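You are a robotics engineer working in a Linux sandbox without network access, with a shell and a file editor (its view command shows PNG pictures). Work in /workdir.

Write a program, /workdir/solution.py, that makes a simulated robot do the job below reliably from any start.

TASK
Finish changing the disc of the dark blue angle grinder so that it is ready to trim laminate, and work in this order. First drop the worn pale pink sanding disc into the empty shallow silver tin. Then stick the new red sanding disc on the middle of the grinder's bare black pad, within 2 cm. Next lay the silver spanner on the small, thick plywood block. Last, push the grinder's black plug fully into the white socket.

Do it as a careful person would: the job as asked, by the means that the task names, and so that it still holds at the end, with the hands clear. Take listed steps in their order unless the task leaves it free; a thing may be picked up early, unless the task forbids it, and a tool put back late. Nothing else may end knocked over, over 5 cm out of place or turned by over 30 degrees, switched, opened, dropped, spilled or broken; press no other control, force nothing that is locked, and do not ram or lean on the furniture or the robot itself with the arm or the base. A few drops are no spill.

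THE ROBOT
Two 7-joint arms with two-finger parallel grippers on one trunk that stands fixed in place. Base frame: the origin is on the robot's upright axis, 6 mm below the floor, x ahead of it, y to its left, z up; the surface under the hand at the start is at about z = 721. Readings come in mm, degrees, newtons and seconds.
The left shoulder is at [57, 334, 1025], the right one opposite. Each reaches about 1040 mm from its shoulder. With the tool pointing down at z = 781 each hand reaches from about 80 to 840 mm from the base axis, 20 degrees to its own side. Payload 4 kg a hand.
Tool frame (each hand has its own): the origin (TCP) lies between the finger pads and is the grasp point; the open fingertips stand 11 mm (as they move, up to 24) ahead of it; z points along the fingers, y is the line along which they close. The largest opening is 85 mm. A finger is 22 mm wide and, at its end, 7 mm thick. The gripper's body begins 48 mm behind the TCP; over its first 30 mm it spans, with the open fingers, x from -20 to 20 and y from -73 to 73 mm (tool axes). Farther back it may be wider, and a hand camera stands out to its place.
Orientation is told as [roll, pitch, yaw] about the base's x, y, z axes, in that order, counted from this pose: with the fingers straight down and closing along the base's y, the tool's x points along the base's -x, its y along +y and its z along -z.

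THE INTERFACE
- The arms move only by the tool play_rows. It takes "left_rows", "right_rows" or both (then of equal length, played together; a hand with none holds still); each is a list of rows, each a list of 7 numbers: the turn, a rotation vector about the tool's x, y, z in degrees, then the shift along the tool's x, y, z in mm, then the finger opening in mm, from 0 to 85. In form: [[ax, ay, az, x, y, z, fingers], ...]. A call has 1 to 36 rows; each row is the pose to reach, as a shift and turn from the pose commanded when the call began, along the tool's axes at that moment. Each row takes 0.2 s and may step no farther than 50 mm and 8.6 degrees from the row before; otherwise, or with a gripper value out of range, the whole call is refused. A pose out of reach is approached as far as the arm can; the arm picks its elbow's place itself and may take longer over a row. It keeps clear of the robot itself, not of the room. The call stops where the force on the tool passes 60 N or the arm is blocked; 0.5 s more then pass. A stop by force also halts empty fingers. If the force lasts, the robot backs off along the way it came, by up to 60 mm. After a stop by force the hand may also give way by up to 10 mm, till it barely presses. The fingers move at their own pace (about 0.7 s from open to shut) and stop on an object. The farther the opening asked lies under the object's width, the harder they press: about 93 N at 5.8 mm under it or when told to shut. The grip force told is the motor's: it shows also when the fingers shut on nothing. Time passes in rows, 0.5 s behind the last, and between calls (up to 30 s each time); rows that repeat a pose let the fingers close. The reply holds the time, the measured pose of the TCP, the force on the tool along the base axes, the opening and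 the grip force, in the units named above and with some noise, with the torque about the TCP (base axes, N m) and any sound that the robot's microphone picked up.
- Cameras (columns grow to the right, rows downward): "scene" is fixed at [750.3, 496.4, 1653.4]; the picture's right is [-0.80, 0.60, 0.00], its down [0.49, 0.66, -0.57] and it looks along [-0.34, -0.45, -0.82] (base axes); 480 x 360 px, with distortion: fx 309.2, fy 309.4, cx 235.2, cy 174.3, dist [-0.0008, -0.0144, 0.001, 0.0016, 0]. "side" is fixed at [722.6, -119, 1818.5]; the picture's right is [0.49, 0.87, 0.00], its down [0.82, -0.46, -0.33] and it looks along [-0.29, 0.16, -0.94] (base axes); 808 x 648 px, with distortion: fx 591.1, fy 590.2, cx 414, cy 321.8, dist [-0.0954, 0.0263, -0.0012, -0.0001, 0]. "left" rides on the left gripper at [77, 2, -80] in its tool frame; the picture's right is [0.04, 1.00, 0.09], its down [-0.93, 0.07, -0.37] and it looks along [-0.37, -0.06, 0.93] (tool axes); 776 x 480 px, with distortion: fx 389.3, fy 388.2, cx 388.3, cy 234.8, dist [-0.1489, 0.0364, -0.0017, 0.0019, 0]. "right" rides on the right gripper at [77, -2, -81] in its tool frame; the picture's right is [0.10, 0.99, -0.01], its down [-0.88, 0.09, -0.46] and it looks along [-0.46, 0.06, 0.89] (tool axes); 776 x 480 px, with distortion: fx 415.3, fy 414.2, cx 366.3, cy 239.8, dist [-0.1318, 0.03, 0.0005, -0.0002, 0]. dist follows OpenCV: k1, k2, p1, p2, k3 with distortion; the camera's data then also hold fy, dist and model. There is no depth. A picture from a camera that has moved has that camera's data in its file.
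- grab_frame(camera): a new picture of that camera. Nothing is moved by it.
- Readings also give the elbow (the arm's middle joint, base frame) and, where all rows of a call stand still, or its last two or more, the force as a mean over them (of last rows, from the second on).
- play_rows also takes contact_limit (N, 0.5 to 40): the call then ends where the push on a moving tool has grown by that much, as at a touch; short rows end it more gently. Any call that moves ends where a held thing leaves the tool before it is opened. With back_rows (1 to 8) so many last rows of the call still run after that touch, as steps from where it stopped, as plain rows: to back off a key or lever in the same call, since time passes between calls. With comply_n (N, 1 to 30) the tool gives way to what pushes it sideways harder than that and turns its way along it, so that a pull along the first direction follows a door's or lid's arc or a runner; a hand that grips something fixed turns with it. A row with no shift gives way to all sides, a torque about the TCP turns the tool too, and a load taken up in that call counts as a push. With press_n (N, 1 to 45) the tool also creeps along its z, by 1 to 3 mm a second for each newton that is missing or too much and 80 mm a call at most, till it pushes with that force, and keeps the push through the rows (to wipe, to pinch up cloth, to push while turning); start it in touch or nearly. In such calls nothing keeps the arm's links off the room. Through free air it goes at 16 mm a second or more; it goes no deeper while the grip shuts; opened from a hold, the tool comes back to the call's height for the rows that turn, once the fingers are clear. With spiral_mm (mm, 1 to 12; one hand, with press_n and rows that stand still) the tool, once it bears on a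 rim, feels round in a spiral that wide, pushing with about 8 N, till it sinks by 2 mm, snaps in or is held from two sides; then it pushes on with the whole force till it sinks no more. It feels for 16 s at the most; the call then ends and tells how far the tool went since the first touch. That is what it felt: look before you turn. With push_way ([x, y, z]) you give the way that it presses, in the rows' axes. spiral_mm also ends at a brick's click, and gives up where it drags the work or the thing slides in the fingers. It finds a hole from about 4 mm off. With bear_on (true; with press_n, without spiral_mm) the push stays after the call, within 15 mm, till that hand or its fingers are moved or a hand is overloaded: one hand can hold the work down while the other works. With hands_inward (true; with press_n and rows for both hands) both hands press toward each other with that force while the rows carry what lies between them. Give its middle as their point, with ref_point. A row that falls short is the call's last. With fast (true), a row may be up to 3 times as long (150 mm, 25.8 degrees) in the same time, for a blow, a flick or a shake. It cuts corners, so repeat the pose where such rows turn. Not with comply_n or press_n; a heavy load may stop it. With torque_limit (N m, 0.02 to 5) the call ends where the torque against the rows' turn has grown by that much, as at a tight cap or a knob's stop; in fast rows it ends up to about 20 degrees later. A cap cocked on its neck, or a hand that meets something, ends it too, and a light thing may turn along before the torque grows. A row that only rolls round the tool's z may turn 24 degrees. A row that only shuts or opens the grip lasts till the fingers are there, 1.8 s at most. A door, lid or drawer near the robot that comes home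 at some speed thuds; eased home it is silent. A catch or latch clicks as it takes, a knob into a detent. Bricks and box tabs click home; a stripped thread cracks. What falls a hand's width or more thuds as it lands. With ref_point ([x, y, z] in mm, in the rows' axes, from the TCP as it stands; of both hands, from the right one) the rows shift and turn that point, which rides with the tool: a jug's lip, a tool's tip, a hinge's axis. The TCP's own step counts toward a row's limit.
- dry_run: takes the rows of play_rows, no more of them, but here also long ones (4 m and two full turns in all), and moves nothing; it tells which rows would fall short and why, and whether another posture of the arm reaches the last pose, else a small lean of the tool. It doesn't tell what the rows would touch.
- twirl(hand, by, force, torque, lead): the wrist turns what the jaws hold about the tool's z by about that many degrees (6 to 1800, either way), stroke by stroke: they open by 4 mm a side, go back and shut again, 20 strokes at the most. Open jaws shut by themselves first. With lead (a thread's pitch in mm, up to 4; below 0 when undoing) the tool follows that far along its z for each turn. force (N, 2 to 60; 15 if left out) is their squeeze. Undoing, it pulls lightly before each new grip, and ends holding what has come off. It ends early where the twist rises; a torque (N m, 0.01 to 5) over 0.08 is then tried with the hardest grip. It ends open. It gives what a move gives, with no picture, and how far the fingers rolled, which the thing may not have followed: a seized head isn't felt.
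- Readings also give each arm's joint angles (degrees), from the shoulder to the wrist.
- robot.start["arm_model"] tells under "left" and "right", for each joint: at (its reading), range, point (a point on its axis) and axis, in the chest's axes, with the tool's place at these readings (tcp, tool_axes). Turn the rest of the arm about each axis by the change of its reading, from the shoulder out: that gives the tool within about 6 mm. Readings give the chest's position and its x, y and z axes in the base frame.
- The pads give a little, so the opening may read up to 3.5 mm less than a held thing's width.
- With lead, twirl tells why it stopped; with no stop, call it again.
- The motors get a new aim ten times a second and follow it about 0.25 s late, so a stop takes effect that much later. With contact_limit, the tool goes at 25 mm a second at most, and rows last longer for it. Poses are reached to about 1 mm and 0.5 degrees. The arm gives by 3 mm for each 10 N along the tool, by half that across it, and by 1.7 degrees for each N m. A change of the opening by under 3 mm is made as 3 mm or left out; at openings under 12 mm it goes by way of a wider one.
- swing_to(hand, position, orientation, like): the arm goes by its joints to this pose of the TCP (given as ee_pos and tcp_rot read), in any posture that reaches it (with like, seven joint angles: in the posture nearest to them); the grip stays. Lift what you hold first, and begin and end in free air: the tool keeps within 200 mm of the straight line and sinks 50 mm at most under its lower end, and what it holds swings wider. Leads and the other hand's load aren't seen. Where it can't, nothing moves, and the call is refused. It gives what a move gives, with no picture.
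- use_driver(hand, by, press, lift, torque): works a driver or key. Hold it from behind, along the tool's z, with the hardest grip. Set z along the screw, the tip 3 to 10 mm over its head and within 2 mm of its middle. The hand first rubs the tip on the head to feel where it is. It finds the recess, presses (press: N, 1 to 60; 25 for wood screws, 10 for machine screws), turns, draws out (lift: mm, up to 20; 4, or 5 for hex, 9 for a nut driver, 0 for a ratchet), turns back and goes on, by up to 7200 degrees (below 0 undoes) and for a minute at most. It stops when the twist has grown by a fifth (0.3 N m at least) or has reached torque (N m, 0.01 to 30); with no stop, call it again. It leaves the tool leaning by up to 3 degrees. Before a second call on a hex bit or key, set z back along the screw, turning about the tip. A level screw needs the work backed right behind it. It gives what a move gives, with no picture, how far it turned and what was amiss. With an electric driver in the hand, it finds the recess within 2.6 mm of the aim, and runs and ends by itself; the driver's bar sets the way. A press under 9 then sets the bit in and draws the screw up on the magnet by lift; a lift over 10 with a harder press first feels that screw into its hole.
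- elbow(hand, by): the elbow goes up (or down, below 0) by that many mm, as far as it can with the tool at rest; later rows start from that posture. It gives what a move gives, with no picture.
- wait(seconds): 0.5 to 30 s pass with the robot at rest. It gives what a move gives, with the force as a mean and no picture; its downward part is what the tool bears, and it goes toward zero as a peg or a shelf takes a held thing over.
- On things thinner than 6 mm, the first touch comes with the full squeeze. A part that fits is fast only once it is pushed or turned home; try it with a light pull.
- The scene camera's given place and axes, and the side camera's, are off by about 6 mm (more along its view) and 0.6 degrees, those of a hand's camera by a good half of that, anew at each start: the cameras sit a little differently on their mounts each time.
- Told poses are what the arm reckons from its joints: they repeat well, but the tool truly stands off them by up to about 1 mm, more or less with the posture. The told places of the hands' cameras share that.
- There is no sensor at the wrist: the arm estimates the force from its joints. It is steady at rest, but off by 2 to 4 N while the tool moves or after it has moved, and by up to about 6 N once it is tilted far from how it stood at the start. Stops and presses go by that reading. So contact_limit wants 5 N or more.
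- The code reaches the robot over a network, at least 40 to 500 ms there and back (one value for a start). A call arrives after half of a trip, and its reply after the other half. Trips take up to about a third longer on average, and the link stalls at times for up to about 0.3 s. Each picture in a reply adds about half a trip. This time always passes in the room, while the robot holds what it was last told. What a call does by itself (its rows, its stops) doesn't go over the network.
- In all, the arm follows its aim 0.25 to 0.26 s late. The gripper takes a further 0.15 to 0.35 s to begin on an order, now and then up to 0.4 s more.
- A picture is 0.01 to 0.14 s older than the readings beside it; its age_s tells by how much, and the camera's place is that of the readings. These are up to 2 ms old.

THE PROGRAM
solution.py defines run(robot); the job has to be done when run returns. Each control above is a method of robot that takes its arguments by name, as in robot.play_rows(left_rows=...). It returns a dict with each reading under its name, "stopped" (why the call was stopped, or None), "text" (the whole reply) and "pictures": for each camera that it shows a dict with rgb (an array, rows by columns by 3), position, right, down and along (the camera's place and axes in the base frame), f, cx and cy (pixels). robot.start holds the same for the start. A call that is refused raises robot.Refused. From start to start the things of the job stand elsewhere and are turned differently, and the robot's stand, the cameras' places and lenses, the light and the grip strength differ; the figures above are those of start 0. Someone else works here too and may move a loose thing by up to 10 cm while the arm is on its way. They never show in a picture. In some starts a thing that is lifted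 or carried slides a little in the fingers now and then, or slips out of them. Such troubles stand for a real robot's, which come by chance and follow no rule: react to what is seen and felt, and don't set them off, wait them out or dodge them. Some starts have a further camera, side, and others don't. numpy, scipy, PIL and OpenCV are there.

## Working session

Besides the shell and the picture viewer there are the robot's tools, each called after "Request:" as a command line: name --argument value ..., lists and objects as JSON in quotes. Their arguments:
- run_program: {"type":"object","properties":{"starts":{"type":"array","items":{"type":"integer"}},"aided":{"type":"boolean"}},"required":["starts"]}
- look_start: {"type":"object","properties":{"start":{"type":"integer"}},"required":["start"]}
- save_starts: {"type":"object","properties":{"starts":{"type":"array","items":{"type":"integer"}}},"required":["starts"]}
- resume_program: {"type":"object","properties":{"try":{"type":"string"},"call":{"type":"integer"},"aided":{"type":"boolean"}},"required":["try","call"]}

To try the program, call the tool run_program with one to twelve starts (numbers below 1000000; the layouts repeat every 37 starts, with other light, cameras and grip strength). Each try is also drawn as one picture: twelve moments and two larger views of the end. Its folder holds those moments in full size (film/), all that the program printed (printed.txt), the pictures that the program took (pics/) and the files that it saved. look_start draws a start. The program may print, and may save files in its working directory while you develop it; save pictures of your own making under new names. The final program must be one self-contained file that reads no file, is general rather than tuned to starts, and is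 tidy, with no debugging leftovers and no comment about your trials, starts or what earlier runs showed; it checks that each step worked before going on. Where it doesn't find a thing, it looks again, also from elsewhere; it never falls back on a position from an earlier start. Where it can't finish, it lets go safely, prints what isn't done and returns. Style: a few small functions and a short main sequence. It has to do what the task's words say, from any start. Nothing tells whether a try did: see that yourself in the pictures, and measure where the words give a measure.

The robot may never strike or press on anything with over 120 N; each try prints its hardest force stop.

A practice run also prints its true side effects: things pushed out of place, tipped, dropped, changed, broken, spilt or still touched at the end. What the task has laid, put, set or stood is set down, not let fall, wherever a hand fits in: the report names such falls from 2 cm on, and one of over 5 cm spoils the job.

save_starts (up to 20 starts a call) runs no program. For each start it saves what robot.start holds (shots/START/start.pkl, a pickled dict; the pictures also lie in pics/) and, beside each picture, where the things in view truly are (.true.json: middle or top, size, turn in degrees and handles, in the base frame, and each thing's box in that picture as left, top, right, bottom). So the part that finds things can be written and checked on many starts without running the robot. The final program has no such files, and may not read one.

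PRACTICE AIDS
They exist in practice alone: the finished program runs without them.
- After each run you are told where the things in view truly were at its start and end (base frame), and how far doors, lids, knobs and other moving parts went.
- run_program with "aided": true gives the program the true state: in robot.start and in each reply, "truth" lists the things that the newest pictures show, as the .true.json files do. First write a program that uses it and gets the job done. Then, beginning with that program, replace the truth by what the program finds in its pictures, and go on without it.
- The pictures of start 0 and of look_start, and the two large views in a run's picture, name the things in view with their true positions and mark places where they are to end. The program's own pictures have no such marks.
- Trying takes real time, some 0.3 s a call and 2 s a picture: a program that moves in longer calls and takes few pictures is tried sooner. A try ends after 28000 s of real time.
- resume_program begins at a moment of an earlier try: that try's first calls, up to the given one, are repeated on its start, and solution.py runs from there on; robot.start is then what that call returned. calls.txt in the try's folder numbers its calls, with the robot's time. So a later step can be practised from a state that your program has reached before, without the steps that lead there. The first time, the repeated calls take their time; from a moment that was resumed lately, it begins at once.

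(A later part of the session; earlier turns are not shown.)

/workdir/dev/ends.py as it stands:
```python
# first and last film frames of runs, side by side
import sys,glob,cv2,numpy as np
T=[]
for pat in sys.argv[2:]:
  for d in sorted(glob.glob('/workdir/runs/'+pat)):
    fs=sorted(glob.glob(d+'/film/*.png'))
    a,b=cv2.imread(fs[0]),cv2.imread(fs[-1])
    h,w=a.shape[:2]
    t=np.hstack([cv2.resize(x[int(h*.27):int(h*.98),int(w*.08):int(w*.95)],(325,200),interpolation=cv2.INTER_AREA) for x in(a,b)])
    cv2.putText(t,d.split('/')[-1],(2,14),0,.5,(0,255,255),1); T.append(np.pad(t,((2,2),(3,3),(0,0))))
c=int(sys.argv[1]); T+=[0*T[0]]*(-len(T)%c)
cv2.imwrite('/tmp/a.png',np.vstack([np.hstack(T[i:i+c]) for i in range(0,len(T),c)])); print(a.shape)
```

Request:
run_program --starts '[239,240,241,242,243,244,245,247,248,266]'

```text
start 239: the program ran to its end; ended at 507 s after 191 calls; force stops 0; side effects: none; picture: runs/102_start239/film.png
truly, at the start (base frame, mm): used sanding disc middle [535.0, -111.0, 830.0], turned 88.0 degrees; shallow tin middle [789.0, 7.0, 740.0], turned -125.0 degrees; new coarse disc middle [532.0, 77.0, 784.0], turned 88.0 degrees; grinder pad face top [720.0, 355.0, 812.0], turned 88.0 degrees; spanner middle [637.0, -6.0, 719.0], turned 94.0 degrees; plywood block middle [439.0, 229.0, 724.0], turned 90.0 degrees; grinder plug middle [440.0, -66.0, 736.0], turned 178.0 degrees; socket middle [386.0, -400.0, 746.0], turned 88.0 degrees; glue spreader middle [726.0, 231.0, 969.0], turned 122.0 degrees; wood stain tin middle [555.0, -107.0, 772.0], turned 88.0 degrees; claw hammer middle [554.0, -407.0, 730.0], turned 95.0 degrees; cut-off glue bottle middle [726.0, 231.0, 842.0], turned 97.0 degrees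; grinder cord middle [411.0, 313.0, 718.0]; grinder switch middle [625.0, 326.0, 744.0], slid to 0.0 (shut 0.0, open 11.0); angle grinder middle [604.0, 359.0, 751.0], turned -2.0 degrees; small wax polish tin middle [532.0, 77.0, 750.0], turned 88.0 degrees
truly, at the end (base frame, mm): used sanding disc middle [793.0, 7.0, 720.0], turned 89.0 degrees; shallow tin middle [789.0, 7.0, 740.0], turned -125.0 degrees; new coarse disc middle [721.0, 355.0, 813.0], turned 68.0 degrees; grinder pad face top [720.0, 355.0, 812.0], turned 88.0 degrees; spanner middle [438.0, 227.0, 737.0], turned 90.0 degrees; plywood block middle [439.0, 228.0, 724.0], turned 90.0 degrees; grinder plug middle [386.0, -399.0, 759.0], turned 88.0 degrees; socket middle [386.0, -400.0, 746.0], turned 88.0 degrees; glue spreader middle [726.0, 231.0, 969.0], turned 122.0 degrees
truly, parts that move: grinder switch slides from 0 (shut) to 11 (open) mm: 0 at the start, 0 to 0 on the way, 0 at the end; grinder pad turns from 0 (shut) to 360 (open) degrees: 0 at the start, -0.4 to 0 on the way, -0.4 at the end

start 240: the program ran to its end; ended at 519 s after 199 calls; force stops 0; side effects: none; picture: runs/102_start240/film.png
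truly, at the start (base frame, mm): used sanding disc middle [569.0, -130.0, 890.0], turned 88.0 degrees; shallow tin middle [802.0, -154.0, 794.0], turned -94.0 degrees; new coarse disc middle [567.0, 71.0, 843.0], turned 88.0 degrees; grinder pad face top [766.0, 369.0, 871.0], turned 88.0 degrees; spanner middle [727.0, -16.0, 771.0], turned -178.0 degrees; plywood block middle [561.0, 206.0, 776.0], turned -35.0 degrees; grinder plug middle [550.0, -222.0, 790.0], turned 111.0 degrees; socket middle [412.0, -440.0, 801.0], turned 88.0 degrees; wood stain tin middle [592.0, -126.0, 828.0], turned 88.0 degrees; claw hammer middle [592.0, -447.0, 782.0], turned 95.0 degrees; glue spreader middle [765.0, 250.0, 1064.0], turned 157.0 degrees; laminate chip middle [692.0, -344.0, 768.0], turned -169.0 degrees; grinder cord middle [444.0, 280.0, 776.0]; small wax polish tin middle [567.0, 71.0, 805.0], turned 88.0 degrees; cut-off glue bottle middle [765.0, 250.0, 916.0], turned 132.0 degrees; amber screw tub middle [822.0, -282.0, 808.0], turned 54.0 degrees
truly, at the end (base frame, mm): used sanding disc middle [838.0, -152.0, 772.0], turned 99.0 degrees; shallow tin middle [832.0, -151.0, 794.0], turned -94.0 degrees; new coarse disc middle [768.0, 368.0, 872.0], turned 27.0 degrees; grinder pad face top [766.0, 369.0, 871.0], turned 87.0 degrees; spanner middle [561.0, 206.0, 789.0], turned 146.0 degrees; plywood block middle [561.0, 206.0, 776.0], turned -35.0 degrees; grinder plug middle [412.0, -440.0, 815.0], turned 88.0 degrees; socket middle [412.0, -440.0, 801.0], turned 88.0 degrees; glue spreader middle [765.0, 250.0, 1064.0], turned 157.0 degrees; claw hammer middle [592.0, -447.0, 782.0], turned 95.0 degrees; grinder cord middle [420.0, 250.0, 783.0];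 angle grinder middle [642.0, 373.0, 805.0], turned -2.0 degrees; grinder switch middle [665.0, 337.0, 798.0], slid to 0.0 (shut 0.0, open 11.0)
truly, parts that move: grinder switch slides from 0 (shut) to 11 (open) mm: 0 at the start, 0 to 0 on the way, 0 at the end; grinder pad turns from 0 (shut) to 360 (open) degrees: 0 at the start, -0.9 to 0 on the way, -0.9 at the end

start 241: the program ran to its end; ended at 535 s after 216 calls; force stops 0; side effects: none; picture: runs/102_start241/film.png
truly, at the start (base frame, mm): used sanding disc middle [501.0, -145.0, 938.0], turned 87.0 degrees; shallow tin middle [713.0, -186.0, 838.0], turned -88.0 degrees; new coarse disc middle [503.0, 65.0, 889.0], turned 87.0 degrees; grinder pad face top [717.0, 374.0, 919.0], turned 87.0 degrees; spanner middle [772.0, 3.0, 814.0], turned 157.0 degrees; plywood block middle [521.0, 220.0, 819.0], turned -67.0 degrees; grinder plug middle [392.0, -330.0, 833.0], turned -94.0 degrees; socket middle [332.0, -466.0, 846.0], turned 87.0 degrees; wood stain tin middle [525.0, -141.0, 874.0], turned 87.0 degrees; claw hammer middle [519.0, -476.0, 827.0], turned 94.0 degrees; glue spreader middle [696.0, 226.0, 1123.0], turned 106.0 degrees; small wax polish tin middle [503.0, 65.0, 849.0], turned 87.0 degrees; grinder cord middle [389.0, 271.0, 815.0]; laminate chip middle [627.0, -369.0, 811.0], turned -113.0 degrees; amber screw tub middle [707.0, -322.0, 853.0], turned 109.0 degrees; cut-off glue bottle middle [696.0, 226.0, 966.0], turned 81.0 degrees
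truly, at the end (base frame, mm): used sanding disc middle [714.0, -189.0, 815.0], turned 124.0 degrees; shallow tin middle [713.0, -186.0, 838.0], turned -88.0 degrees; new coarse disc middle [719.0, 373.0, 919.0], turned 37.0 degrees; grinder pad face top [717.0, 374.0, 919.0], turned 87.0 degrees; spanner middle [518.0, 226.0, 832.0], turned 113.0 degrees; plywood block middle [521.0, 220.0, 819.0], turned -67.0 degrees; grinder plug middle [332.0, -466.0, 859.0], turned -93.0 degrees; socket middle [332.0, -466.0, 846.0], turned 87.0 degrees; claw hammer middle [519.0, -476.0, 827.0], turned 94.0 degrees; angle grinder middle [586.0, 380.0, 850.0], turned -3.0 degrees; glue spreader middle [696.0, 226.0, 1123.0], turned 106.0 degrees; grinder switch middle [610.0, 342.0, 843.0], slid to 0.0 (shut 0.0, open 12.0); grinder pad middle [717.0, 374.0, 912.0], turned to 0.1 degrees (shut 0.0, open 360.0); flat file middle [645.0, 463.0, 813.0], turned -180.0 degrees; grinder cord middle [388.0, 254.0, 816.0]; laminate chip middle [627.0, -369.0, 811.0], turned -113.0 degrees
truly, parts that move: grinder switch slides from 0 (shut) to 12 (open) mm: 0 at the start, 0 to 0 on the way, 0 at the end; grinder pad turns from 0 (shut) to 360 (open) degrees: 0 at the start, 0 to 0.1 on the way, 0.1 at the end

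start 242: the program ran to its end; ended at 465 s after 190 calls; force stops 0; side effects: none; picture: runs/102_start242/film.png
truly, at the start (base frame, mm): used sanding disc middle [534.0, -107.0, 819.0], turned 88.0 degrees; shallow tin middle [699.0, -133.0, 732.0], turned 73.0 degrees; new coarse disc middle [531.0, 77.0, 781.0], turned 88.0 degrees; grinder pad face top [713.0, 349.0, 802.0], turned 88.0 degrees; spanner middle [693.0, 3.0, 711.0], turned -121.0 degrees; plywood block middle [505.0, 212.0, 715.0], turned 116.0 degrees; grinder plug middle [463.0, -172.0, 728.0], turned -126.0 degrees; socket middle [390.0, -390.0, 737.0], turned 88.0 degrees; glue spreader middle [700.0, 219.0, 955.0], turned 92.0 degrees; cut-off glue bottle middle [700.0, 219.0, 831.0], turned 67.0 degrees; small wax polish tin middle [531.0, 77.0, 744.0], turned 88.0 degrees; wood stain tin middle [554.0, -103.0, 763.0], turned 88.0 degrees; grinder switch middle [620.0, 320.0, 736.0], slid to 0.0 (shut 0.0, open 10.0); grinder cord middle [405.0, 278.0, 713.0]; claw hammer middle [552.0, -396.0, 721.0], turned 95.0 degrees; grinder pad middle [713.0, 349.0, 796.0], turned to 0.0 degrees (shut 0.0, open 360.0)
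truly, at the end (base frame, mm): used sanding disc middle [693.0, -134.0, 712.0], turned 103.0 degrees; shallow tin middle [699.0, -133.0, 732.0], turned 73.0 degrees; new coarse disc middle [719.0, 346.0, 803.0], turned 69.0 degrees; grinder pad face top [713.0, 349.0, 802.0], turned 88.0 degrees; spanner middle [505.0, 212.0, 727.0], turned -63.0 degrees; plywood block middle [505.0, 212.0, 715.0], turned 116.0 degrees; grinder plug middle [390.0, -390.0, 751.0], turned -92.0 degrees; socket middle [390.0, -390.0, 737.0], turned 88.0 degrees; glue spreader middle [700.0, 219.0, 955.0], turned 92.0 degrees
truly, parts that move: grinder switch slides from 0 (shut) to 10 (open) mm: 0 at the start, 0 to 0 on the way, 0 at the end; grinder pad turns from 0 (shut) to 360 (open) degrees: 0 at the start, -0.3 to 0 on the way, -0.3 at the end

start 243: the program ran to its end; ended at 800 s after 308 calls; force stops 0; side effects: none; picture: runs/102_start243/film.png
truly, at the start (base frame, mm): used sanding disc middle [514.0, -62.0, 812.0], turned 91.0 degrees; shallow tin middle [719.0, 10.0, 725.0], turned 13.0 degrees; new coarse disc middle [502.0, 119.0, 772.0], turned 91.0 degrees; grinder pad face top [668.0, 397.0, 795.0], turned 91.0 degrees; spanner middle [745.0, 100.0, 705.0], turned 167.0 degrees; plywood block middle [418.0, 249.0, 709.0], turned -153.0 degrees; grinder plug middle [410.0, -200.0, 721.0], turned -24.0 degrees; socket middle [385.0, -347.0, 730.0], turned 91.0 degrees; glue spreader middle [592.0, 251.0, 965.0], turned 176.0 degrees; cut-off glue bottle middle [592.0, 251.0, 833.0], turned 151.0 degrees; wood stain tin middle [533.0, -56.0, 756.0], turned 91.0 degrees; claw hammer middle [546.0, -345.0, 715.0], turned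 98.0 degrees; laminate chip middle [624.0, -242.0, 702.0], turned 169.0 degrees; small wax polish tin middle [502.0, 119.0, 736.0], turned 91.0 degrees; amber screw tub middle [748.0, -208.0, 738.0], turned 123.0 degrees; grinder pad middle [668.0, 397.0, 789.0], turned to 0.0 degrees (shut 0.0, open 360.0)
truly, at the end (base frame, mm): used sanding disc middle [722.0, 18.0, 706.0], turned 83.0 degrees; shallow tin middle [718.0, 14.0, 725.0], turned 17.0 degrees; new coarse disc middle [672.0, 395.0, 795.0], turned 21.0 degrees; grinder pad face top [668.0, 397.0, 795.0], turned 91.0 degrees; spanner middle [414.0, 246.0, 721.0], turned -153.0 degrees; plywood block middle [418.0, 249.0, 709.0], turned -153.0 degrees; grinder plug middle [385.0, -347.0, 744.0], turned -89.0 degrees; socket middle [385.0, -347.0, 730.0], turned 91.0 degrees; glue spreader middle [592.0, 251.0, 965.0], turned 176.0 degrees; cut-off glue bottle middle [592.0, 251.0, 833.0], turned 151.0 degrees; grinder pad middle [668.0, 397.0, 789.0], turned to 0.0 degrees (shut 0.0, open 360.0); angle grinder middle [556.0, 394.0, 735.0], turned 1.0 degrees
truly, parts that move: grinder pad turns from 0 (shut) to 360 (open) degrees: 0 at the start, 0 to 0 on the way, 0 at the end; grinder switch slides from 0 (shut) to 10 (open) mm: 0 at the start, 0 to 0 on the way, 0 at the end

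start 244: the program ran to its end; ended at 468 s after 191 calls; force stops 0; side effects: none; picture: runs/102_start244/film.png
truly, at the start (base frame, mm): used sanding disc middle [532.0, -81.0, 928.0], turned 96.0 degrees; shallow tin middle [788.0, -13.0, 828.0], turned 87.0 degrees; new coarse disc middle [503.0, 127.0, 876.0], turned 96.0 degrees; grinder pad face top [670.0, 462.0, 909.0], turned 96.0 degrees; spanner middle [637.0, 35.0, 805.0], turned 121.0 degrees; plywood block middle [467.0, 271.0, 810.0], turned -1.0 degrees; grinder plug middle [500.0, -252.0, 824.0], turned 123.0 degrees; socket middle [410.0, -423.0, 836.0], turned 96.0 degrees; glue spreader middle [679.0, 263.0, 1096.0], turned 70.0 degrees; wood stain tin middle [555.0, -73.0, 864.0], turned 96.0 degrees; small wax polish tin middle [503.0, 127.0, 838.0], turned 96.0 degrees; cut-off glue bottle middle [679.0, 263.0, 948.0], turned 45.0 degrees; claw hammer middle [597.0, -406.0, 817.0], turned 102.0 degrees; grinder cord middle [353.0, 356.0, 806.0]; grinder switch middle [569.0, 415.0, 833.0], slid to 0.0 (shut 0.0, open 12.0); amber screw tub middle [732.0, -231.0, 843.0], turned 137.0 degrees
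truly, at the end (base frame, mm): used sanding disc middle [788.0, -13.0, 806.0], turned 77.0 degrees; shallow tin middle [788.0, -13.0, 828.0], turned 87.0 degrees; new coarse disc middle [672.0, 461.0, 909.0], turned 56.0 degrees; grinder pad face top [670.0, 462.0, 909.0], turned 96.0 degrees; spanner middle [464.0, 270.0, 824.0], turned 180.0 degrees; plywood block middle [468.0, 271.0, 810.0], turned -1.0 degrees; grinder plug middle [410.0, -423.0, 849.0], turned 96.0 degrees; socket middle [410.0, -423.0, 836.0], turned 96.0 degrees; angle grinder middle [540.0, 449.0, 840.0], turned 6.0 degrees; glue spreader middle [679.0, 263.0, 1096.0], turned 70.0 degrees; grinder pad middle [670.0, 462.0, 902.0], turned to 0.1 degrees (shut 0.0, open 360.0); grinder switch middle [569.0, 415.0, 833.0], slid to 0.0 (shut 0.0, open 12.0); grinder cord middle [336.0, 334.0, 808.0]; flat file middle [587.0, 540.0, 803.0], turned -171.0 degrees; cut-off glue bottle middle [679.0, 263.0, 948.0], turned 45.0 degrees; claw hammer middle [596.0, -405.0, 817.0], turned 102.0 degrees
truly, parts that move: grinder switch slides from 0 (shut) to 12 (open) mm: 0 at the start, 0 to 0 on the way, 0 at the end; grinder pad turns from 0 (shut) to 360 (open) degrees: 0 at the start, 0 to 0.1 on the way, 0.1 at the end

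start 245: the program ran to its end; ended at 479 s after 193 calls; force stops 0; side effects: none; picture: runs/102_start245/film.png
truly, at the start (base frame, mm): used sanding disc middle [502.0, -49.0, 810.0], turned 95.0 degrees; shallow tin middle [674.0, -65.0, 724.0], turned 63.0 degrees; new coarse disc middle [478.0, 130.0, 763.0], turned 95.0 degrees; grinder pad face top [626.0, 418.0, 794.0], turned 95.0 degrees; spanner middle [681.0, 116.0, 704.0], turned 48.0 degrees; plywood block middle [444.0, 236.0, 709.0], turned -178.0 degrees; grinder plug middle [396.0, -235.0, 720.0], turned 102.0 degrees; socket middle [392.0, -342.0, 729.0], turned 95.0 degrees; glue spreader middle [622.0, 286.0, 968.0], turned 78.0 degrees; cut-off glue bottle middle [622.0, 286.0, 834.0], turned 53.0 degrees; small wax polish tin middle [478.0, 131.0, 731.0], turned 95.0 degrees; wood stain tin middle [520.0, -43.0, 755.0], turned 95.0 degrees; claw hammer middle [552.0, -330.0, 713.0], turned 102.0 degrees; grinder pad middle [626.0, 418.0, 788.0], turned to 0.0 degrees (shut 0.0, open 360.0); grinder switch middle [538.0, 379.0, 728.0], slid to 0.0 (shut 0.0, open 10.0); angle grinder middle [514.0, 408.0, 734.0], turned 5.0 degrees
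truly, at the end (base frame, mm): used sanding disc middle [678.0, -63.0, 705.0], turned 95.0 degrees; shallow tin middle [676.0, -66.0, 724.0], turned 63.0 degrees; new coarse disc middle [627.0, 419.0, 794.0], turned 55.0 degrees; grinder pad face top [626.0, 418.0, 794.0], turned 95.0 degrees; spanner middle [444.0, 237.0, 721.0], turned 3.0 degrees; plywood block middle [444.0, 236.0, 709.0], turned -178.0 degrees; grinder plug middle [392.0, -342.0, 743.0], turned 96.0 degrees; socket middle [392.0, -342.0, 729.0], turned 95.0 degrees; glue spreader middle [622.0, 286.0, 968.0], turned 78.0 degrees; grinder pad middle [626.0, 418.0, 788.0], turned to -0.1 degrees (shut 0.0, open 360.0); cut-off glue bottle middle [622.0, 286.0, 834.0], turned 53.0 degrees; angle grinder middle [514.0, 408.0, 734.0], turned 5.0 degrees; grinder switch middle [538.0, 379.0, 728.0], slid to 0.0 (shut 0.0, open 10.0)
truly, parts that move: grinder pad turns from 0 (shut) to 360 (open) degrees: 0 at the start, -0.2 to 0 on the way, -0.1 at the end; grinder switch slides from 0 (shut) to 10 (open) mm: 0 at the start, 0 to 0 on the way, 0 at the end

start 247: the program ran to its end; ended at 491 s after 192 calls; force stops 0; side effects: none; picture: runs/102_start247/film.png
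truly, at the start (base frame, mm): used sanding disc middle [566.0, -211.0, 897.0], turned 84.0 degrees; shallow tin middle [798.0, -256.0, 802.0], turned -167.0 degrees; new coarse disc middle [578.0, -11.0, 851.0], turned 84.0 degrees; grinder pad face top [798.0, 270.0, 879.0], turned 84.0 degrees; spanner middle [724.0, -83.0, 779.0], turned -171.0 degrees; plywood block middle [532.0, 140.0, 784.0], turned 165.0 degrees; grinder plug middle [470.0, -354.0, 798.0], turned 145.0 degrees; socket middle [387.0, -507.0, 809.0], turned 84.0 degrees; wood stain tin middle [588.0, -208.0, 836.0], turned 84.0 degrees; grinder cord middle [463.0, 224.0, 781.0]; small wax polish tin middle [578.0, -11.0, 813.0], turned 84.0 degrees; glue spreader middle [779.0, 147.0, 1043.0], turned 162.0 degrees; claw hammer middle [565.0, -527.0, 790.0], turned 91.0 degrees; cut-off glue bottle middle [779.0, 147.0, 909.0], turned 137.0 degrees; grinder switch middle [694.0, 246.0, 806.0], slid to 0.0 (shut 0.0, open 11.0); angle grinder middle [674.0, 283.0, 813.0], turned -6.0 degrees
truly, at the end (base frame, mm): used sanding disc middle [800.0, -257.0, 780.0], turned 105.0 degrees; shallow tin middle [798.0, -256.0, 802.0], turned -167.0 degrees; new coarse disc middle [800.0, 271.0, 879.0], turned 135.0 degrees; grinder pad face top [798.0, 270.0, 879.0], turned 84.0 degrees; spanner middle [530.0, 139.0, 797.0], turned 165.0 degrees; plywood block middle [532.0, 140.0, 784.0], turned 165.0 degrees; grinder plug middle [387.0, -507.0, 823.0], turned 85.0 degrees; socket middle [387.0, -507.0, 809.0], turned 84.0 degrees; claw hammer middle [565.0, -527.0, 790.0], turned 91.0 degrees; wood stain tin middle [588.0, -208.0, 836.0], turned 84.0 degrees; laminate chip middle [675.0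, -428.0, 776.0], turned 159.0 degrees
truly, parts that move: grinder switch slides from 0 (shut) to 11 (open) mm: 0 at the start, 0 to 0 on the way, 0 at the end; grinder pad turns from 0 (shut) to 360 (open) degrees: 0 at the start, 0 to 0.4 on the way, 0.4 at the end

start 248: the program ran to its end; ended at 521 s after 192 calls; force stops 0; side effects: none; picture: runs/102_start248/film.png
truly, at the start (base frame, mm): used sanding disc middle [515.0, -131.0, 911.0], turned 90.0 degrees; shallow tin middle [736.0, -135.0, 814.0], turned -19.0 degrees; new coarse disc middle [506.0, 71.0, 861.0], turned 90.0 degrees; grinder pad face top [697.0, 378.0, 892.0], turned 90.0 degrees; spanner middle [644.0, 2.0, 791.0], turned -20.0 degrees; plywood block middle [388.0, 213.0, 796.0], turned -63.0 degrees; grinder plug middle [462.0, -258.0, 810.0], turned -36.0 degrees; socket middle [366.0, -449.0, 821.0], turned 90.0 degrees; glue spreader middle [622.0, 198.0, 1090.0], turned 143.0 degrees; wood stain tin middle [537.0, -126.0, 849.0], turned 90.0 degrees; cut-off glue bottle middle [622.0, 198.0, 938.0], turned 118.0 degrees; claw hammer middle [548.0, -450.0, 803.0], turned 97.0 degrees; small wax polish tin middle [506.0, 71.0, 824.0], turned 90.0 degrees; laminate chip middle [650.0, -340.0, 788.0], turned -177.0 degrees; grinder switch middle [596.0, 343.0, 819.0], slid to 0.0 (shut 0.0, open 11.0); amber screw tub middle [781.0, -311.0, 829.0], turned 125.0 degrees
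truly, at the end (base frame, mm): used sanding disc middle [739.0, -135.0, 792.0], turned 100.0 degrees; shallow tin middle [736.0, -135.0, 814.0], turned -19.0 degrees; new coarse disc middle [697.0, 379.0, 893.0], turned 40.0 degrees; grinder pad face top [697.0, 378.0, 892.0], turned 89.0 degrees; spanner middle [387.0, 211.0, 809.0], turned 117.0 degrees; plywood block middle [388.0, 213.0, 796.0], turned -63.0 degrees; grinder plug middle [367.0, -449.0, 835.0], turned -90.0 degrees; socket middle [366.0, -449.0, 821.0], turned 90.0 degrees; glue spreader middle [622.0, 198.0, 1090.0], turned 143.0 degrees; angle grinder middle [571.0, 378.0, 825.0], turned 0.0 degrees; claw hammer middle [548.0, -450.0, 803.0], turned 97.0 degrees; grinder pad middle [697.0, 378.0, 886.0], turned to -1.1 degrees (shut 0.0, open 360.0); grinder switch middle [596.0, 343.0, 819.0], slid to 0.0 (shut 0.0, open 11.0); flat file middle [622.0, 487.0, 790.0], turned 172.0 degrees; cut-off glue bottle middle [622.0, 198.0, 938.0], turned 118.0 degrees; white drawer front middle [692.0, -509.0, 795.0], turned 84.0 degrees
truly, parts that move: grinder switch slides from 0 (shut) to 11 (open) mm: 0 at the start, 0 to 0 on the way, 0 at the end; grinder pad turns from 0 (shut) to 360 (open) degrees: 0 at the start, -1.1 to 0 on the way, -1.1 at the end

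start 266: the program ran to its end; ended at 539 s after 211 calls; force stops 0; side effects: none; picture: runs/102_start266/film.png
truly, at the start (base frame, mm): used sanding disc middle [538.0, -132.0, 814.0], turned 94.0 degrees; shallow tin middle [771.0, -134.0, 727.0], turned 3.0 degrees; new coarse disc middle [516.0, 48.0, 766.0], turned 94.0 degrees; grinder pad face top [668.0, 332.0, 797.0], turned 94.0 degrees; spanner middle [701.0, 16.0, 707.0], turned -135.0 degrees; plywood block middle [478.0, 222.0, 711.0], turned -168.0 degrees; grinder plug middle [474.0, -287.0, 724.0], turned -87.0 degrees; socket middle [424.0, -423.0, 732.0], turned 94.0 degrees; glue spreader middle [701.0, 212.0, 941.0], turned 116.0 degrees; cut-off glue bottle middle [701.0, 212.0, 822.0], turned 91.0 degrees; grinder switch middle [580.0, 295.0, 731.0], slid to 0.0 (shut 0.0, open 10.0); grinder pad middle [668.0, 332.0, 791.0], turned to 0.0 degrees (shut 0.0, open 360.0); angle grinder middle [557.0, 324.0, 737.0], turned 4.0 degrees; small wax polish tin middle [516.0, 48.0, 735.0], turned 94.0 degrees; grinder cord middle [392.0, 219.0, 710.0]; wood stain tin middle [556.0, -126.0, 758.0], turned 94.0 degrees
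truly, at the end (base frame, mm): used sanding disc middle [775.0, -136.0, 708.0], turned 109.0 degrees; shallow tin middle [771.0, -134.0, 727.0], turned 3.0 degrees; new coarse disc middle [668.0, 334.0, 797.0], turned 154.0 degrees; grinder pad face top [668.0, 332.0, 797.0], turned 94.0 degrees; spanner middle [478.0, 220.0, 722.0], turned -169.0 degrees; plywood block middle [479.0, 222.0, 711.0], turned -168.0 degrees; grinder plug middle [424.0, -423.0, 746.0], turned -86.0 degrees; socket middle [424.0, -423.0, 732.0], turned 94.0 degrees; glue spreader middle [701.0, 212.0, 941.0], turned 116.0 degrees
truly, parts that move: grinder switch slides from 0 (shut) to 10 (open) mm: 0 at the start, 0 to 0 on the way, 0 at the end; grinder pad turns from 0 (shut) to 360 (open) degrees: 0 at the start, 0 to 0.1 on the way, 0.1 at the end
```

```bash
cd /workdir && cmp solution.py final_f.py && echo same; python3 dev/ends.py 3 '102*'; ls -la /tmp/a.png; wc -l solution.py
```

```text
same
(400, 640, 3)
-rw-r--r-- 1 agent agent 1921389 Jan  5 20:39 /tmp/a.png
1328 solution.py
```

View /tmp/a.png

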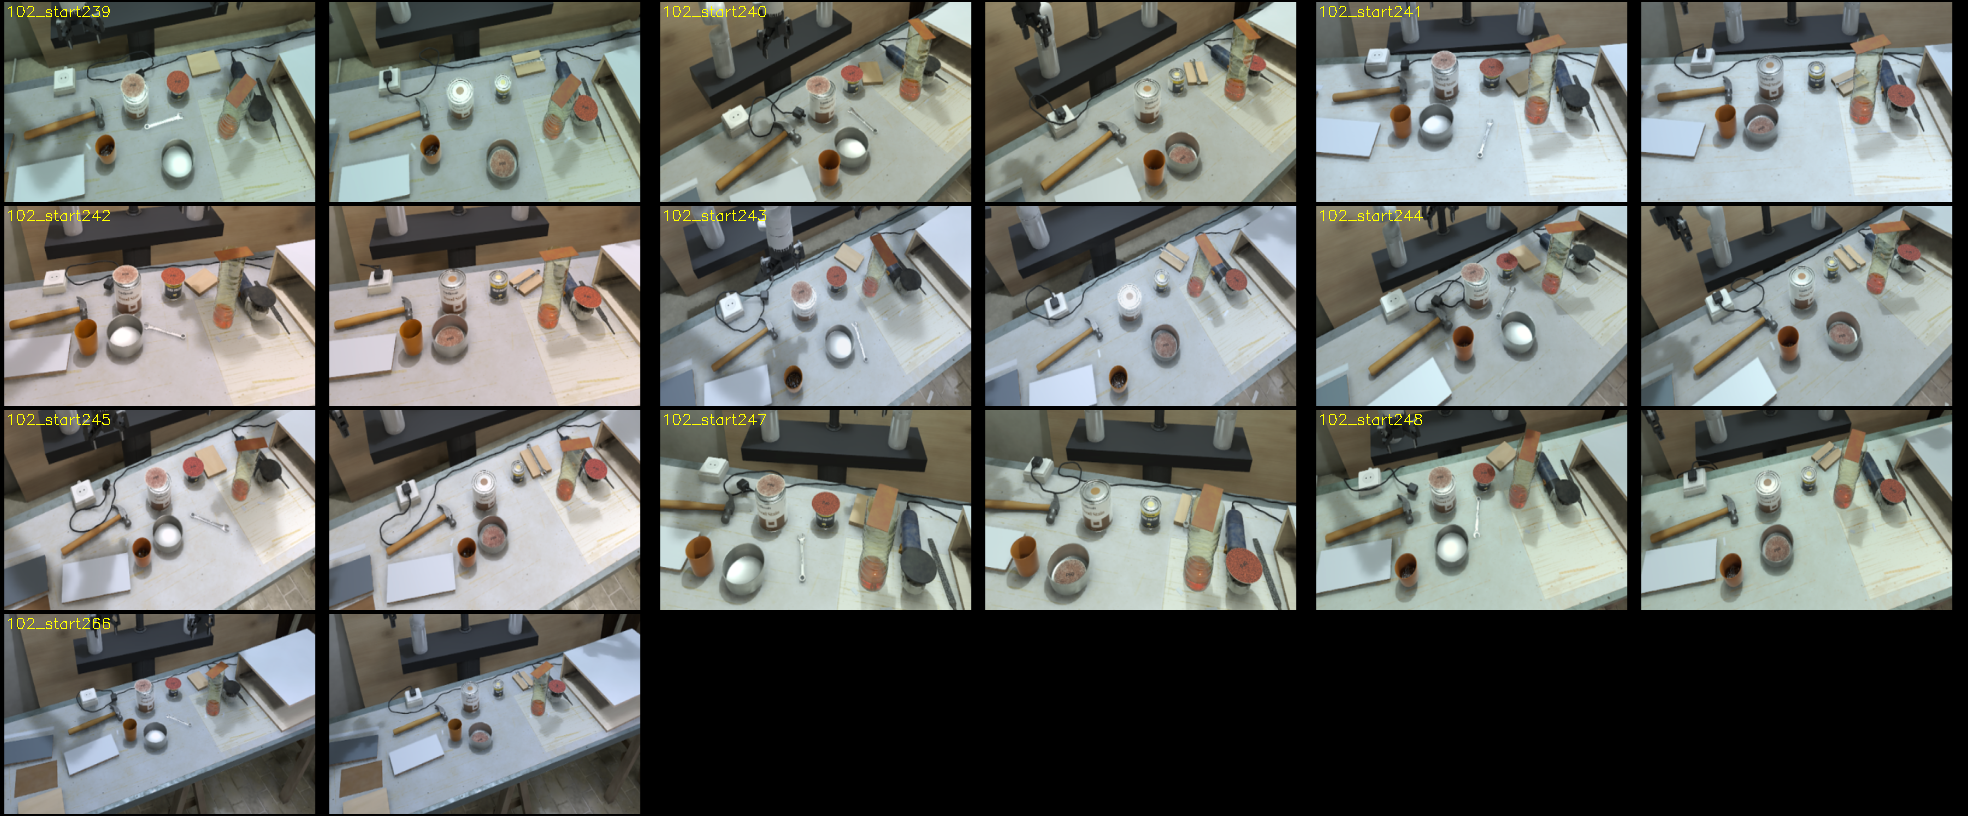

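```bash
cd /workdir && cat dev/ends.py; ls runs | grep '^102'; ls runs/102_start243 runs/102_start240; cmp solution.py final_f.py && echo same
```

```text
# first and last film frames of runs, side by side
import sys,glob,cv2,numpy as np
T=[]
for pat in sys.argv[2:]:
  for d in sorted(glob.glob('/workdir/runs/'+pat)):
    fs=sorted(glob.glob(d+'/film/*.png'))
    a,b=cv2.imread(fs[0]),cv2.imread(fs[-1])
    h,w=a.shape[:2]
    t=np.hstack([cv2.resize(x[int(h*.27):int(h*.98),int(w*.08):int(w*.95)],(325,200),interpolation=cv2.INTER_AREA) for x in(a,b)])
    cv2.putText(t,d.split('/')[-1],(2,14),0,.5,(0,255,255),1); T.append(np.pad(t,((2,2),(3,3),(0,0))))
c=int(sys.argv[1]); T+=[0*T[0]]*(-len(T)%c)
cv2.imwrite('/tmp/a.png',np.vstack([np.hstack(T[i:i+c]) for i in range(0,len(T),c)])); print(a.shape)
102_start239
102_start240
102_start241
102_start242
102_start243
102_start244
102_start245
102_start247
102_start248
102_start266
runs/102_start240:
calls.txt
film
film.png
pics
printed.txt
solution.py

runs/102_start243:
calls.txt
film
film.png
pics
printed.txt
solution.py
same
```

View /workdir/runs/102_start243/film.png

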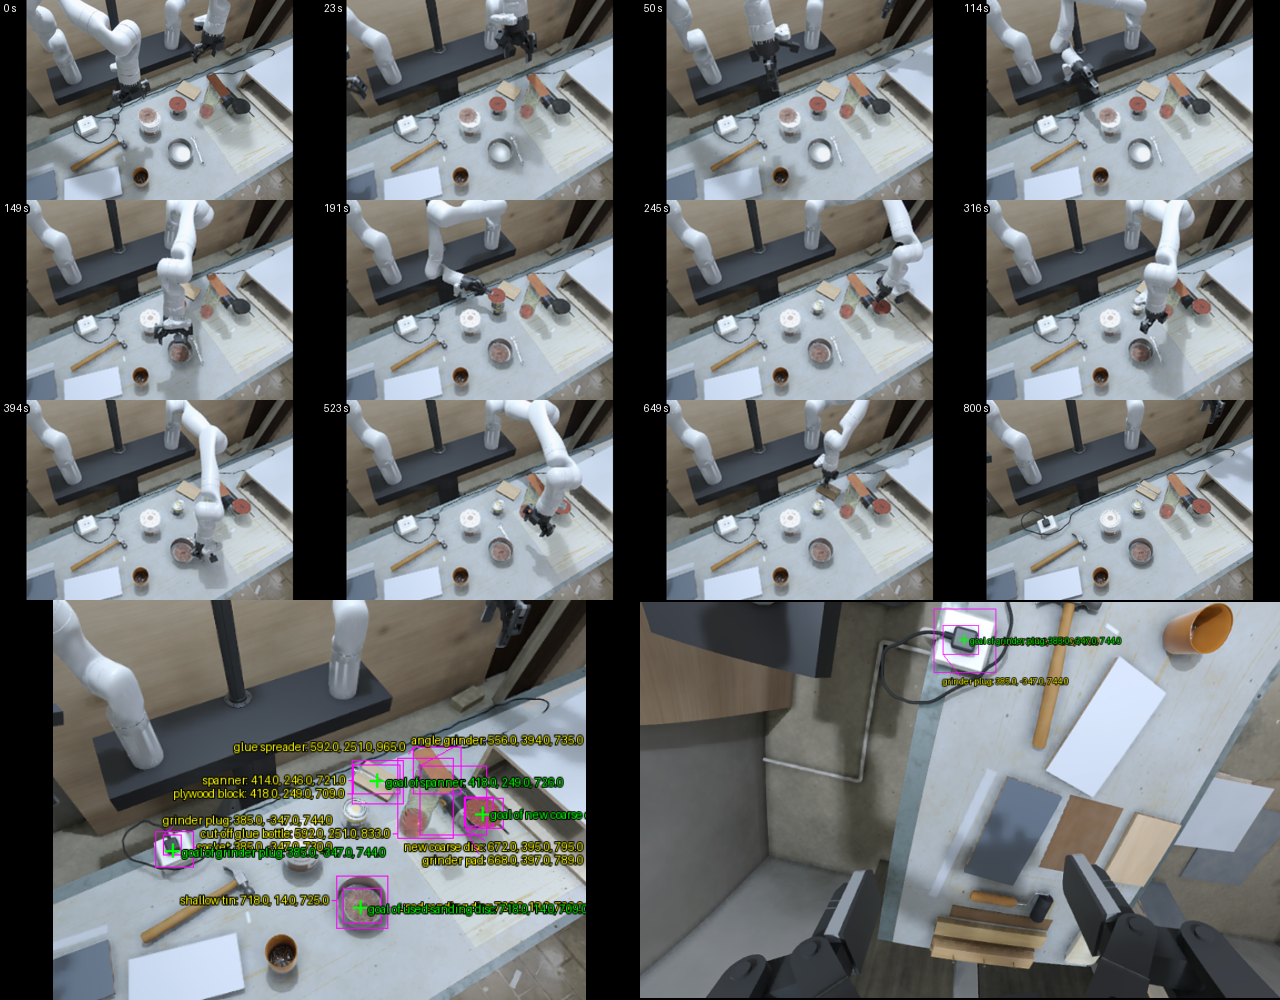

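View /workdir/runs/102_start240/film.png

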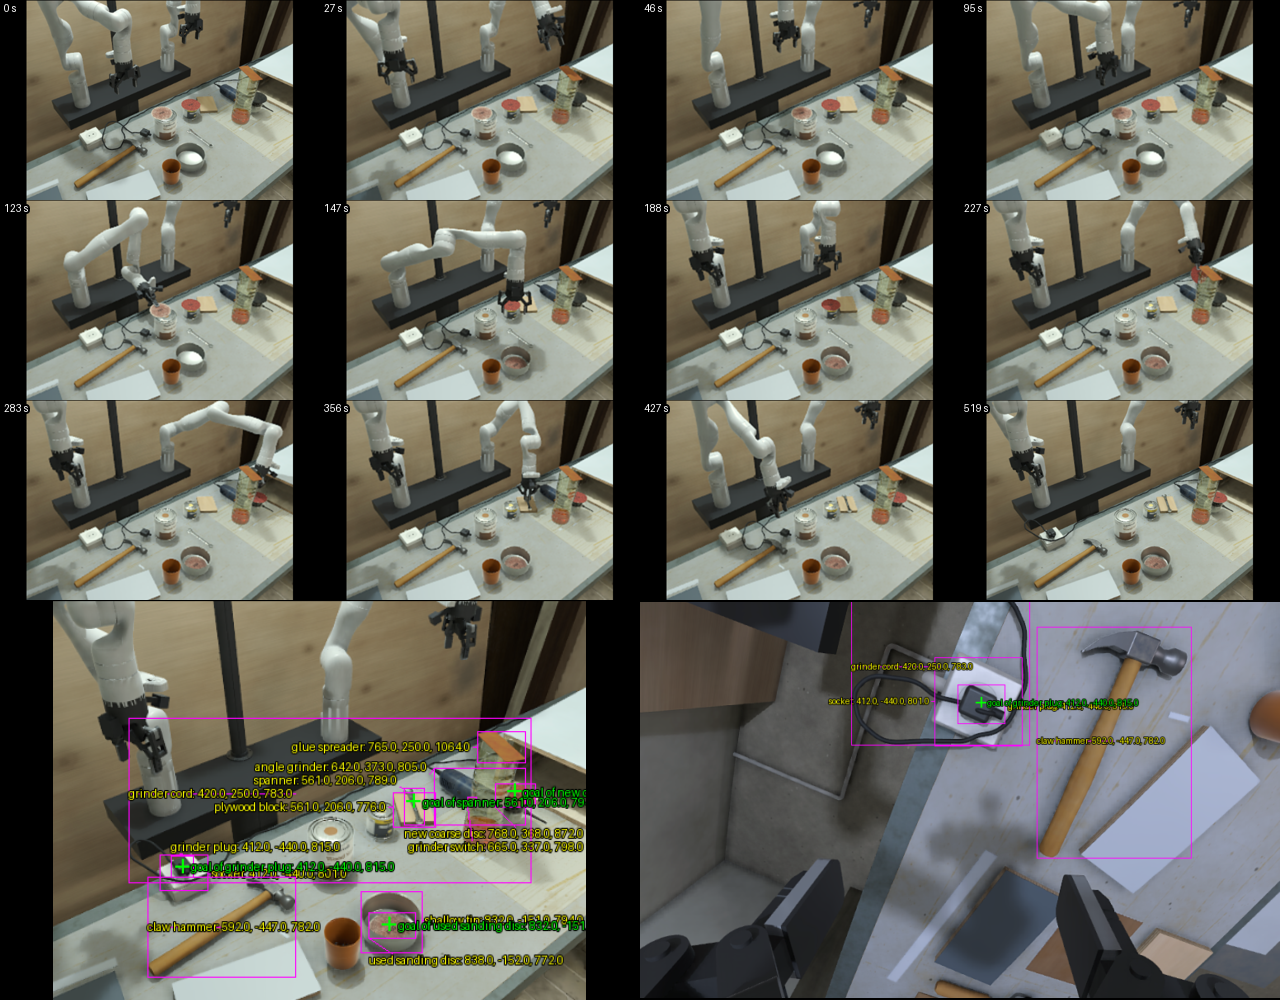

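```bash
cd /workdir && cut -c1-170 runs/102_start243/calls.txt | head -320; ls runs/102_start243/pics | grep png | wc -l; cat dev/pics.py
```

```text
1 1.5 s play_rows
2 3.5 s swing_to
3 5.4 s play_rows
4 6.7 s play_rows
5 9.8 s swing_to
6 11.5 s play_rows
7 12.8 s play_rows
8 13.0 s grab_frame
9 15.0 s play_rows
10 15.2 s grab_frame
11 17.0 s play_rows
12 17.2 s grab_frame
13 20.2 s play_rows
14 20.4 s grab_frame
15 22.6 s play_rows
16 22.8 s grab_frame
17 25.9 s play_rows
18 26.1 s grab_frame
19 28.9 s play_rows
20 29.1 s grab_frame
21 31.3 s play_rows
22 31.5 s grab_frame
23 38.5 s play_rows
24 38.7 s grab_frame
25 40.3 s play_rows
26 40.5 s grab_frame
27 42.5 s play_rows
28 42.7 s grab_frame
29 44.6 s play_rows
30 44.8 s grab_frame
31 47.8 s play_rows
32 48.0 s grab_frame
33 50.4 s play_rows
34 50.5 s grab_frame
35 53.6 s play_rows
36 53.8 s grab_frame
37 56.8 s play_rows
38 57.0 s grab_frame
39 59.4 s play_rows
40 59.5 s grab_frame
41 66.6 s play_rows
42 66.8 s grab_frame
43 95.9 s play_rows
44 96.1 s grab_frame
45 99.8 s play_rows
46 100.0 s grab_frame
47 103.8 s play_rows
48 104.0 s grab_frame
49 106.1 s play_rows
50 113.8 s play_rows
51 114.0 s grab_frame
52 115.8 s play_rows
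53 117.7 s play_rows
54 119.8 s play_rows
55 121.0 s play_rows
56 123.0 s play_rows
57 124.2 s play_rows
58 126.1 s play_rows
59 128.0 s play_rows
60 131.8 s play_rows
61 132.1 s grab_frame
62 139.7 s play_rows
63 139.9 s grab_frame
64 141.7 s play_rows
65 142.8 s play_rows
66 144.7 s play_rows
67 148.8 s play_rows
68 149.0 s grab_frame
69 155.1 s play_rows
70 155.3 s grab_frame
71 159.0 s play_rows
72 159.2 s grab_frame
73 162.9 s play_rows
74 163.1 s grab_frame
75 166.9 s play_rows
76 167.2 s grab_frame
77 171.4 s play_rows
78 171.6 s grab_frame
79 173.7 s play_rows
80 177.8 s play_rows
81 178.0 s grab_frame
82 179.6 s play_rows
83 181.5 s play_rows
84 183.6 s play_rows
85 184.9 s play_rows
86 186.6 s play_rows
87 187.9 s play_rows
88 189.8 s play_rows
89 191.5 s play_rows
90 199.0 s play_rows
91 199.2 s grab_frame
92 199.5 s grab_frame
93 200.9 s play_rows
94 202.2 s play_rows
95 204.1 s play_rows
96 208.8 s play_rows
97 210.3 s play_rows
98 212.2 s play_rows
99 217.9 s play_rows
100 218.1 s grab_frame
101 222.6 s play_rows
102 222.8 s grab_frame
103 228.3 s play_rows
104 228.5 s grab_frame
105 231.0 s play_rows
106 233.9 s play_rows
107 241.8 s play_rows
108 245.0 s play_rows
109 245.9 s play_rows
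110 248.6 s play_rows
111 249.9 s play_rows
112 254.3 s play_rows
113 256.4 s play_rows
114 263.1 s play_rows
115 263.3 s grab_frame
116 267.7 s play_rows
117 267.9 s grab_frame
118 276.5 s play_rows
119 278.5 s play_rows
120 278.7 s grab_frame
121 281.4 s play_rows
122 286.9 s play_rows
123 287.1 s grab_frame
124 295.2 s play_rows
125 298.5 s play_rows
126 300.6 s play_rows
127 302.9 s play_rows
128 304.9 s play_rows
129 306.7 s play_rows
130 310.5 s play_rows
131 310.7 s grab_frame
132 315.5 s play_rows
133 315.7 s grab_frame
134 324.3 s play_rows
135 326.3 s play_rows
136 326.5 s grab_frame
137 329.4 s play_rows
138 334.4 s play_rows
139 334.6 s grab_frame
140 342.6 s play_rows
141 345.6 s play_rows
142 347.6 s play_rows
143 349.9 s play_rows
144 351.8 s play_rows
145 353.7 s play_rows
146 357.3 s play_rows
147 357.5 s grab_frame
148 362.3 s play_rows
149 362.5 s grab_frame
150 371.1 s play_rows
151 373.0 s play_rows
152 373.2 s grab_frame
153 375.8 s play_rows
154 380.7 s play_rows
155 380.9 s grab_frame
156 388.9 s play_rows
157 392.1 s play_rows
158 393.9 s play_rows
159 395.8 s play_rows
160 397.7 s play_rows
161 399.6 s play_rows
162 403.3 s play_rows
163 403.5 s grab_frame
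164 408.4 s play_rows
165 408.6 s grab_frame
166 417.1 s play_rows
167 419.1 s play_rows
168 419.3 s grab_frame
169 422.1 s play_rows
170 427.0 s play_rows
171 427.2 s grab_frame
172 435.3 s play_rows
173 438.3 s play_rows
174 439.7 s play_rows
175 441.6 s play_rows
176 443.5 s play_rows
177 445.4 s play_rows
178 449.2 s play_rows
179 449.4 s grab_frame
180 454.2 s play_rows
181 454.4 s grab_frame
182 462.9 s play_rows
183 464.9 s play_rows
184 465.0 s grab_frame
185 468.0 s play_rows
186 469.9 s play_rows
187 470.8 s play_rows
188 472.7 s play_rows
189 475.6 s play_rows
190 482.5 s play_rows
191 485.6 s play_rows
192 486.6 s play_rows
193 495.2 s play_rows
194 497.5 s play_rows
195 500.5 s play_rows
196 506.5 s play_rows
197 506.7 s grab_frame
198 512.2 s play_rows
199 512.4 s grab_frame
200 521.1 s play_rows
201 523.4 s play_rows
202 523.5 s grab_frame
203 531.2 s play_rows
204 531.4 s grab_frame
205 535.2 s play_rows
206 535.4 s grab_frame
207 539.4 s play_rows
208 539.6 s grab_frame
209 542.5 s play_rows
210 545.2 s play_rows
211 545.4 s grab_frame
212 553.4 s play_rows
213 556.6 s play_rows
214 558.5 s play_rows
215 560.4 s play_rows
216 562.3 s play_rows
217 564.1 s play_rows
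218 567.8 s play_rows
219 567.9 s grab_frame
220 571.7 s play_rows
221 571.9 s grab_frame
222 575.9 s play_rows
223 576.1 s grab_frame
224 578.9 s play_rows
225 582.6 s play_rows
226 582.8 s grab_frame
227 590.9 s play_rows
228 593.9 s play_rows
229 595.8 s play_rows
230 598.1 s play_rows
231 600.0 s play_rows
232 601.9 s play_rows
233 606.2 s play_rows
234 606.4 s grab_frame
235 610.2 s play_rows
236 610.4 s grab_frame
237 614.4 s play_rows
238 614.6 s grab_frame
239 617.2 s play_rows
240 620.0 s play_rows
241 620.2 s grab_frame
242 628.2 s play_rows
243 631.3 s play_rows
244 633.6 s play_rows
245 635.5 s play_rows
246 640.6 s play_rows
247 640.8 s grab_frame
248 648.8 s play_rows
249 651.9 s play_rows
250 652.8 s play_rows
251 654.5 s play_rows
252 655.8 s play_rows
253 657.7 s play_rows
254 661.0 s play_rows
255 661.2 s grab_frame
256 665.4 s play_rows
257 665.6 s grab_frame
258 669.6 s play_rows
259 669.8 s grab_frame
260 674.2 s play_rows
261 679.7 s play_rows
262 679.9 s grab_frame
263 684.2 s play_rows
264 684.4 s grab_frame
265 689.2 s play_rows
266 689.4 s grab_frame
267 693.6 s play_rows
268 694.0 s grab_frame
269 700.0 s play_rows
270 700.2 s grab_frame
271 704.0 s play_rows
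272 704.2 s grab_frame
273 709.8 s play_rows
274 710.0 s grab_frame
275 712.0 s play_rows
276 720.5 s play_rows
277 722.4 s play_rows
278 722.6 s grab_frame
279 724.2 s play_rows
280 729.5 s play_rows
281 731.4 s play_rows
282 733.9 s play_rows
283 737.3 s play_rows
284 738.8 s play_rows
285 739.7 s play_rows
286 744.8 s play_rows
287 747.8 s play_rows
288 749.3 s play_rows
289 751.0 s play_rows
290 752.3 s play_rows
291 754.6 s play_rows
292 758.2 s play_rows
293 766.1 s play_rows
294 768.9 s play_rows
295 769.8 s play_rows
296 772.5 s play_rows
297 773.8 s play_rows
298 776.1 s play_rows
299 778.9 s play_rows
300 779.1 s grab_frame
301 783.9 s play_rows
302 784.1 s grab_frame
303 788.3 s play_rows
304 788.5 s grab_frame
305 792.9 s play_rows
306 793.1 s grab_frame
307 797.5 s play_rows
308 800.1 s swing_to
90
import sys
from common import *
run=sorted(glob.glob(f'/workdir/runs/*_start{sys.argv[1]}' if '_' not in sys.argv[1] else '/workdir/runs/%03d_start%d'%tuple(map(int,sys.argv[1].split('_')))))[-1]
fs=[f for f in sorted(glob.glob(run+'/pics/*.png')) if not os.path.basename(f).startswith('000')]
idx=[i for a in sys.argv[2].split(',') for i in (range(int(a.split('-')[0]),int(a.split('-')[1])+1) if '-' in a else [int(a)]) if i<len(fs)]
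cols=int(sys.argv[3]) if len(sys.argv)>3 else 3
print(run,len(fs),'pictures'); w=min(776,1560//cols)
sheet([cv2.imread(fs[i])[:,:,::-1] for i in idx],cols,'/tmp/a.png',[f'{i}:'+os.path.basename(fs[i])[:-4] for i in idx],(w,w*480//776))
```

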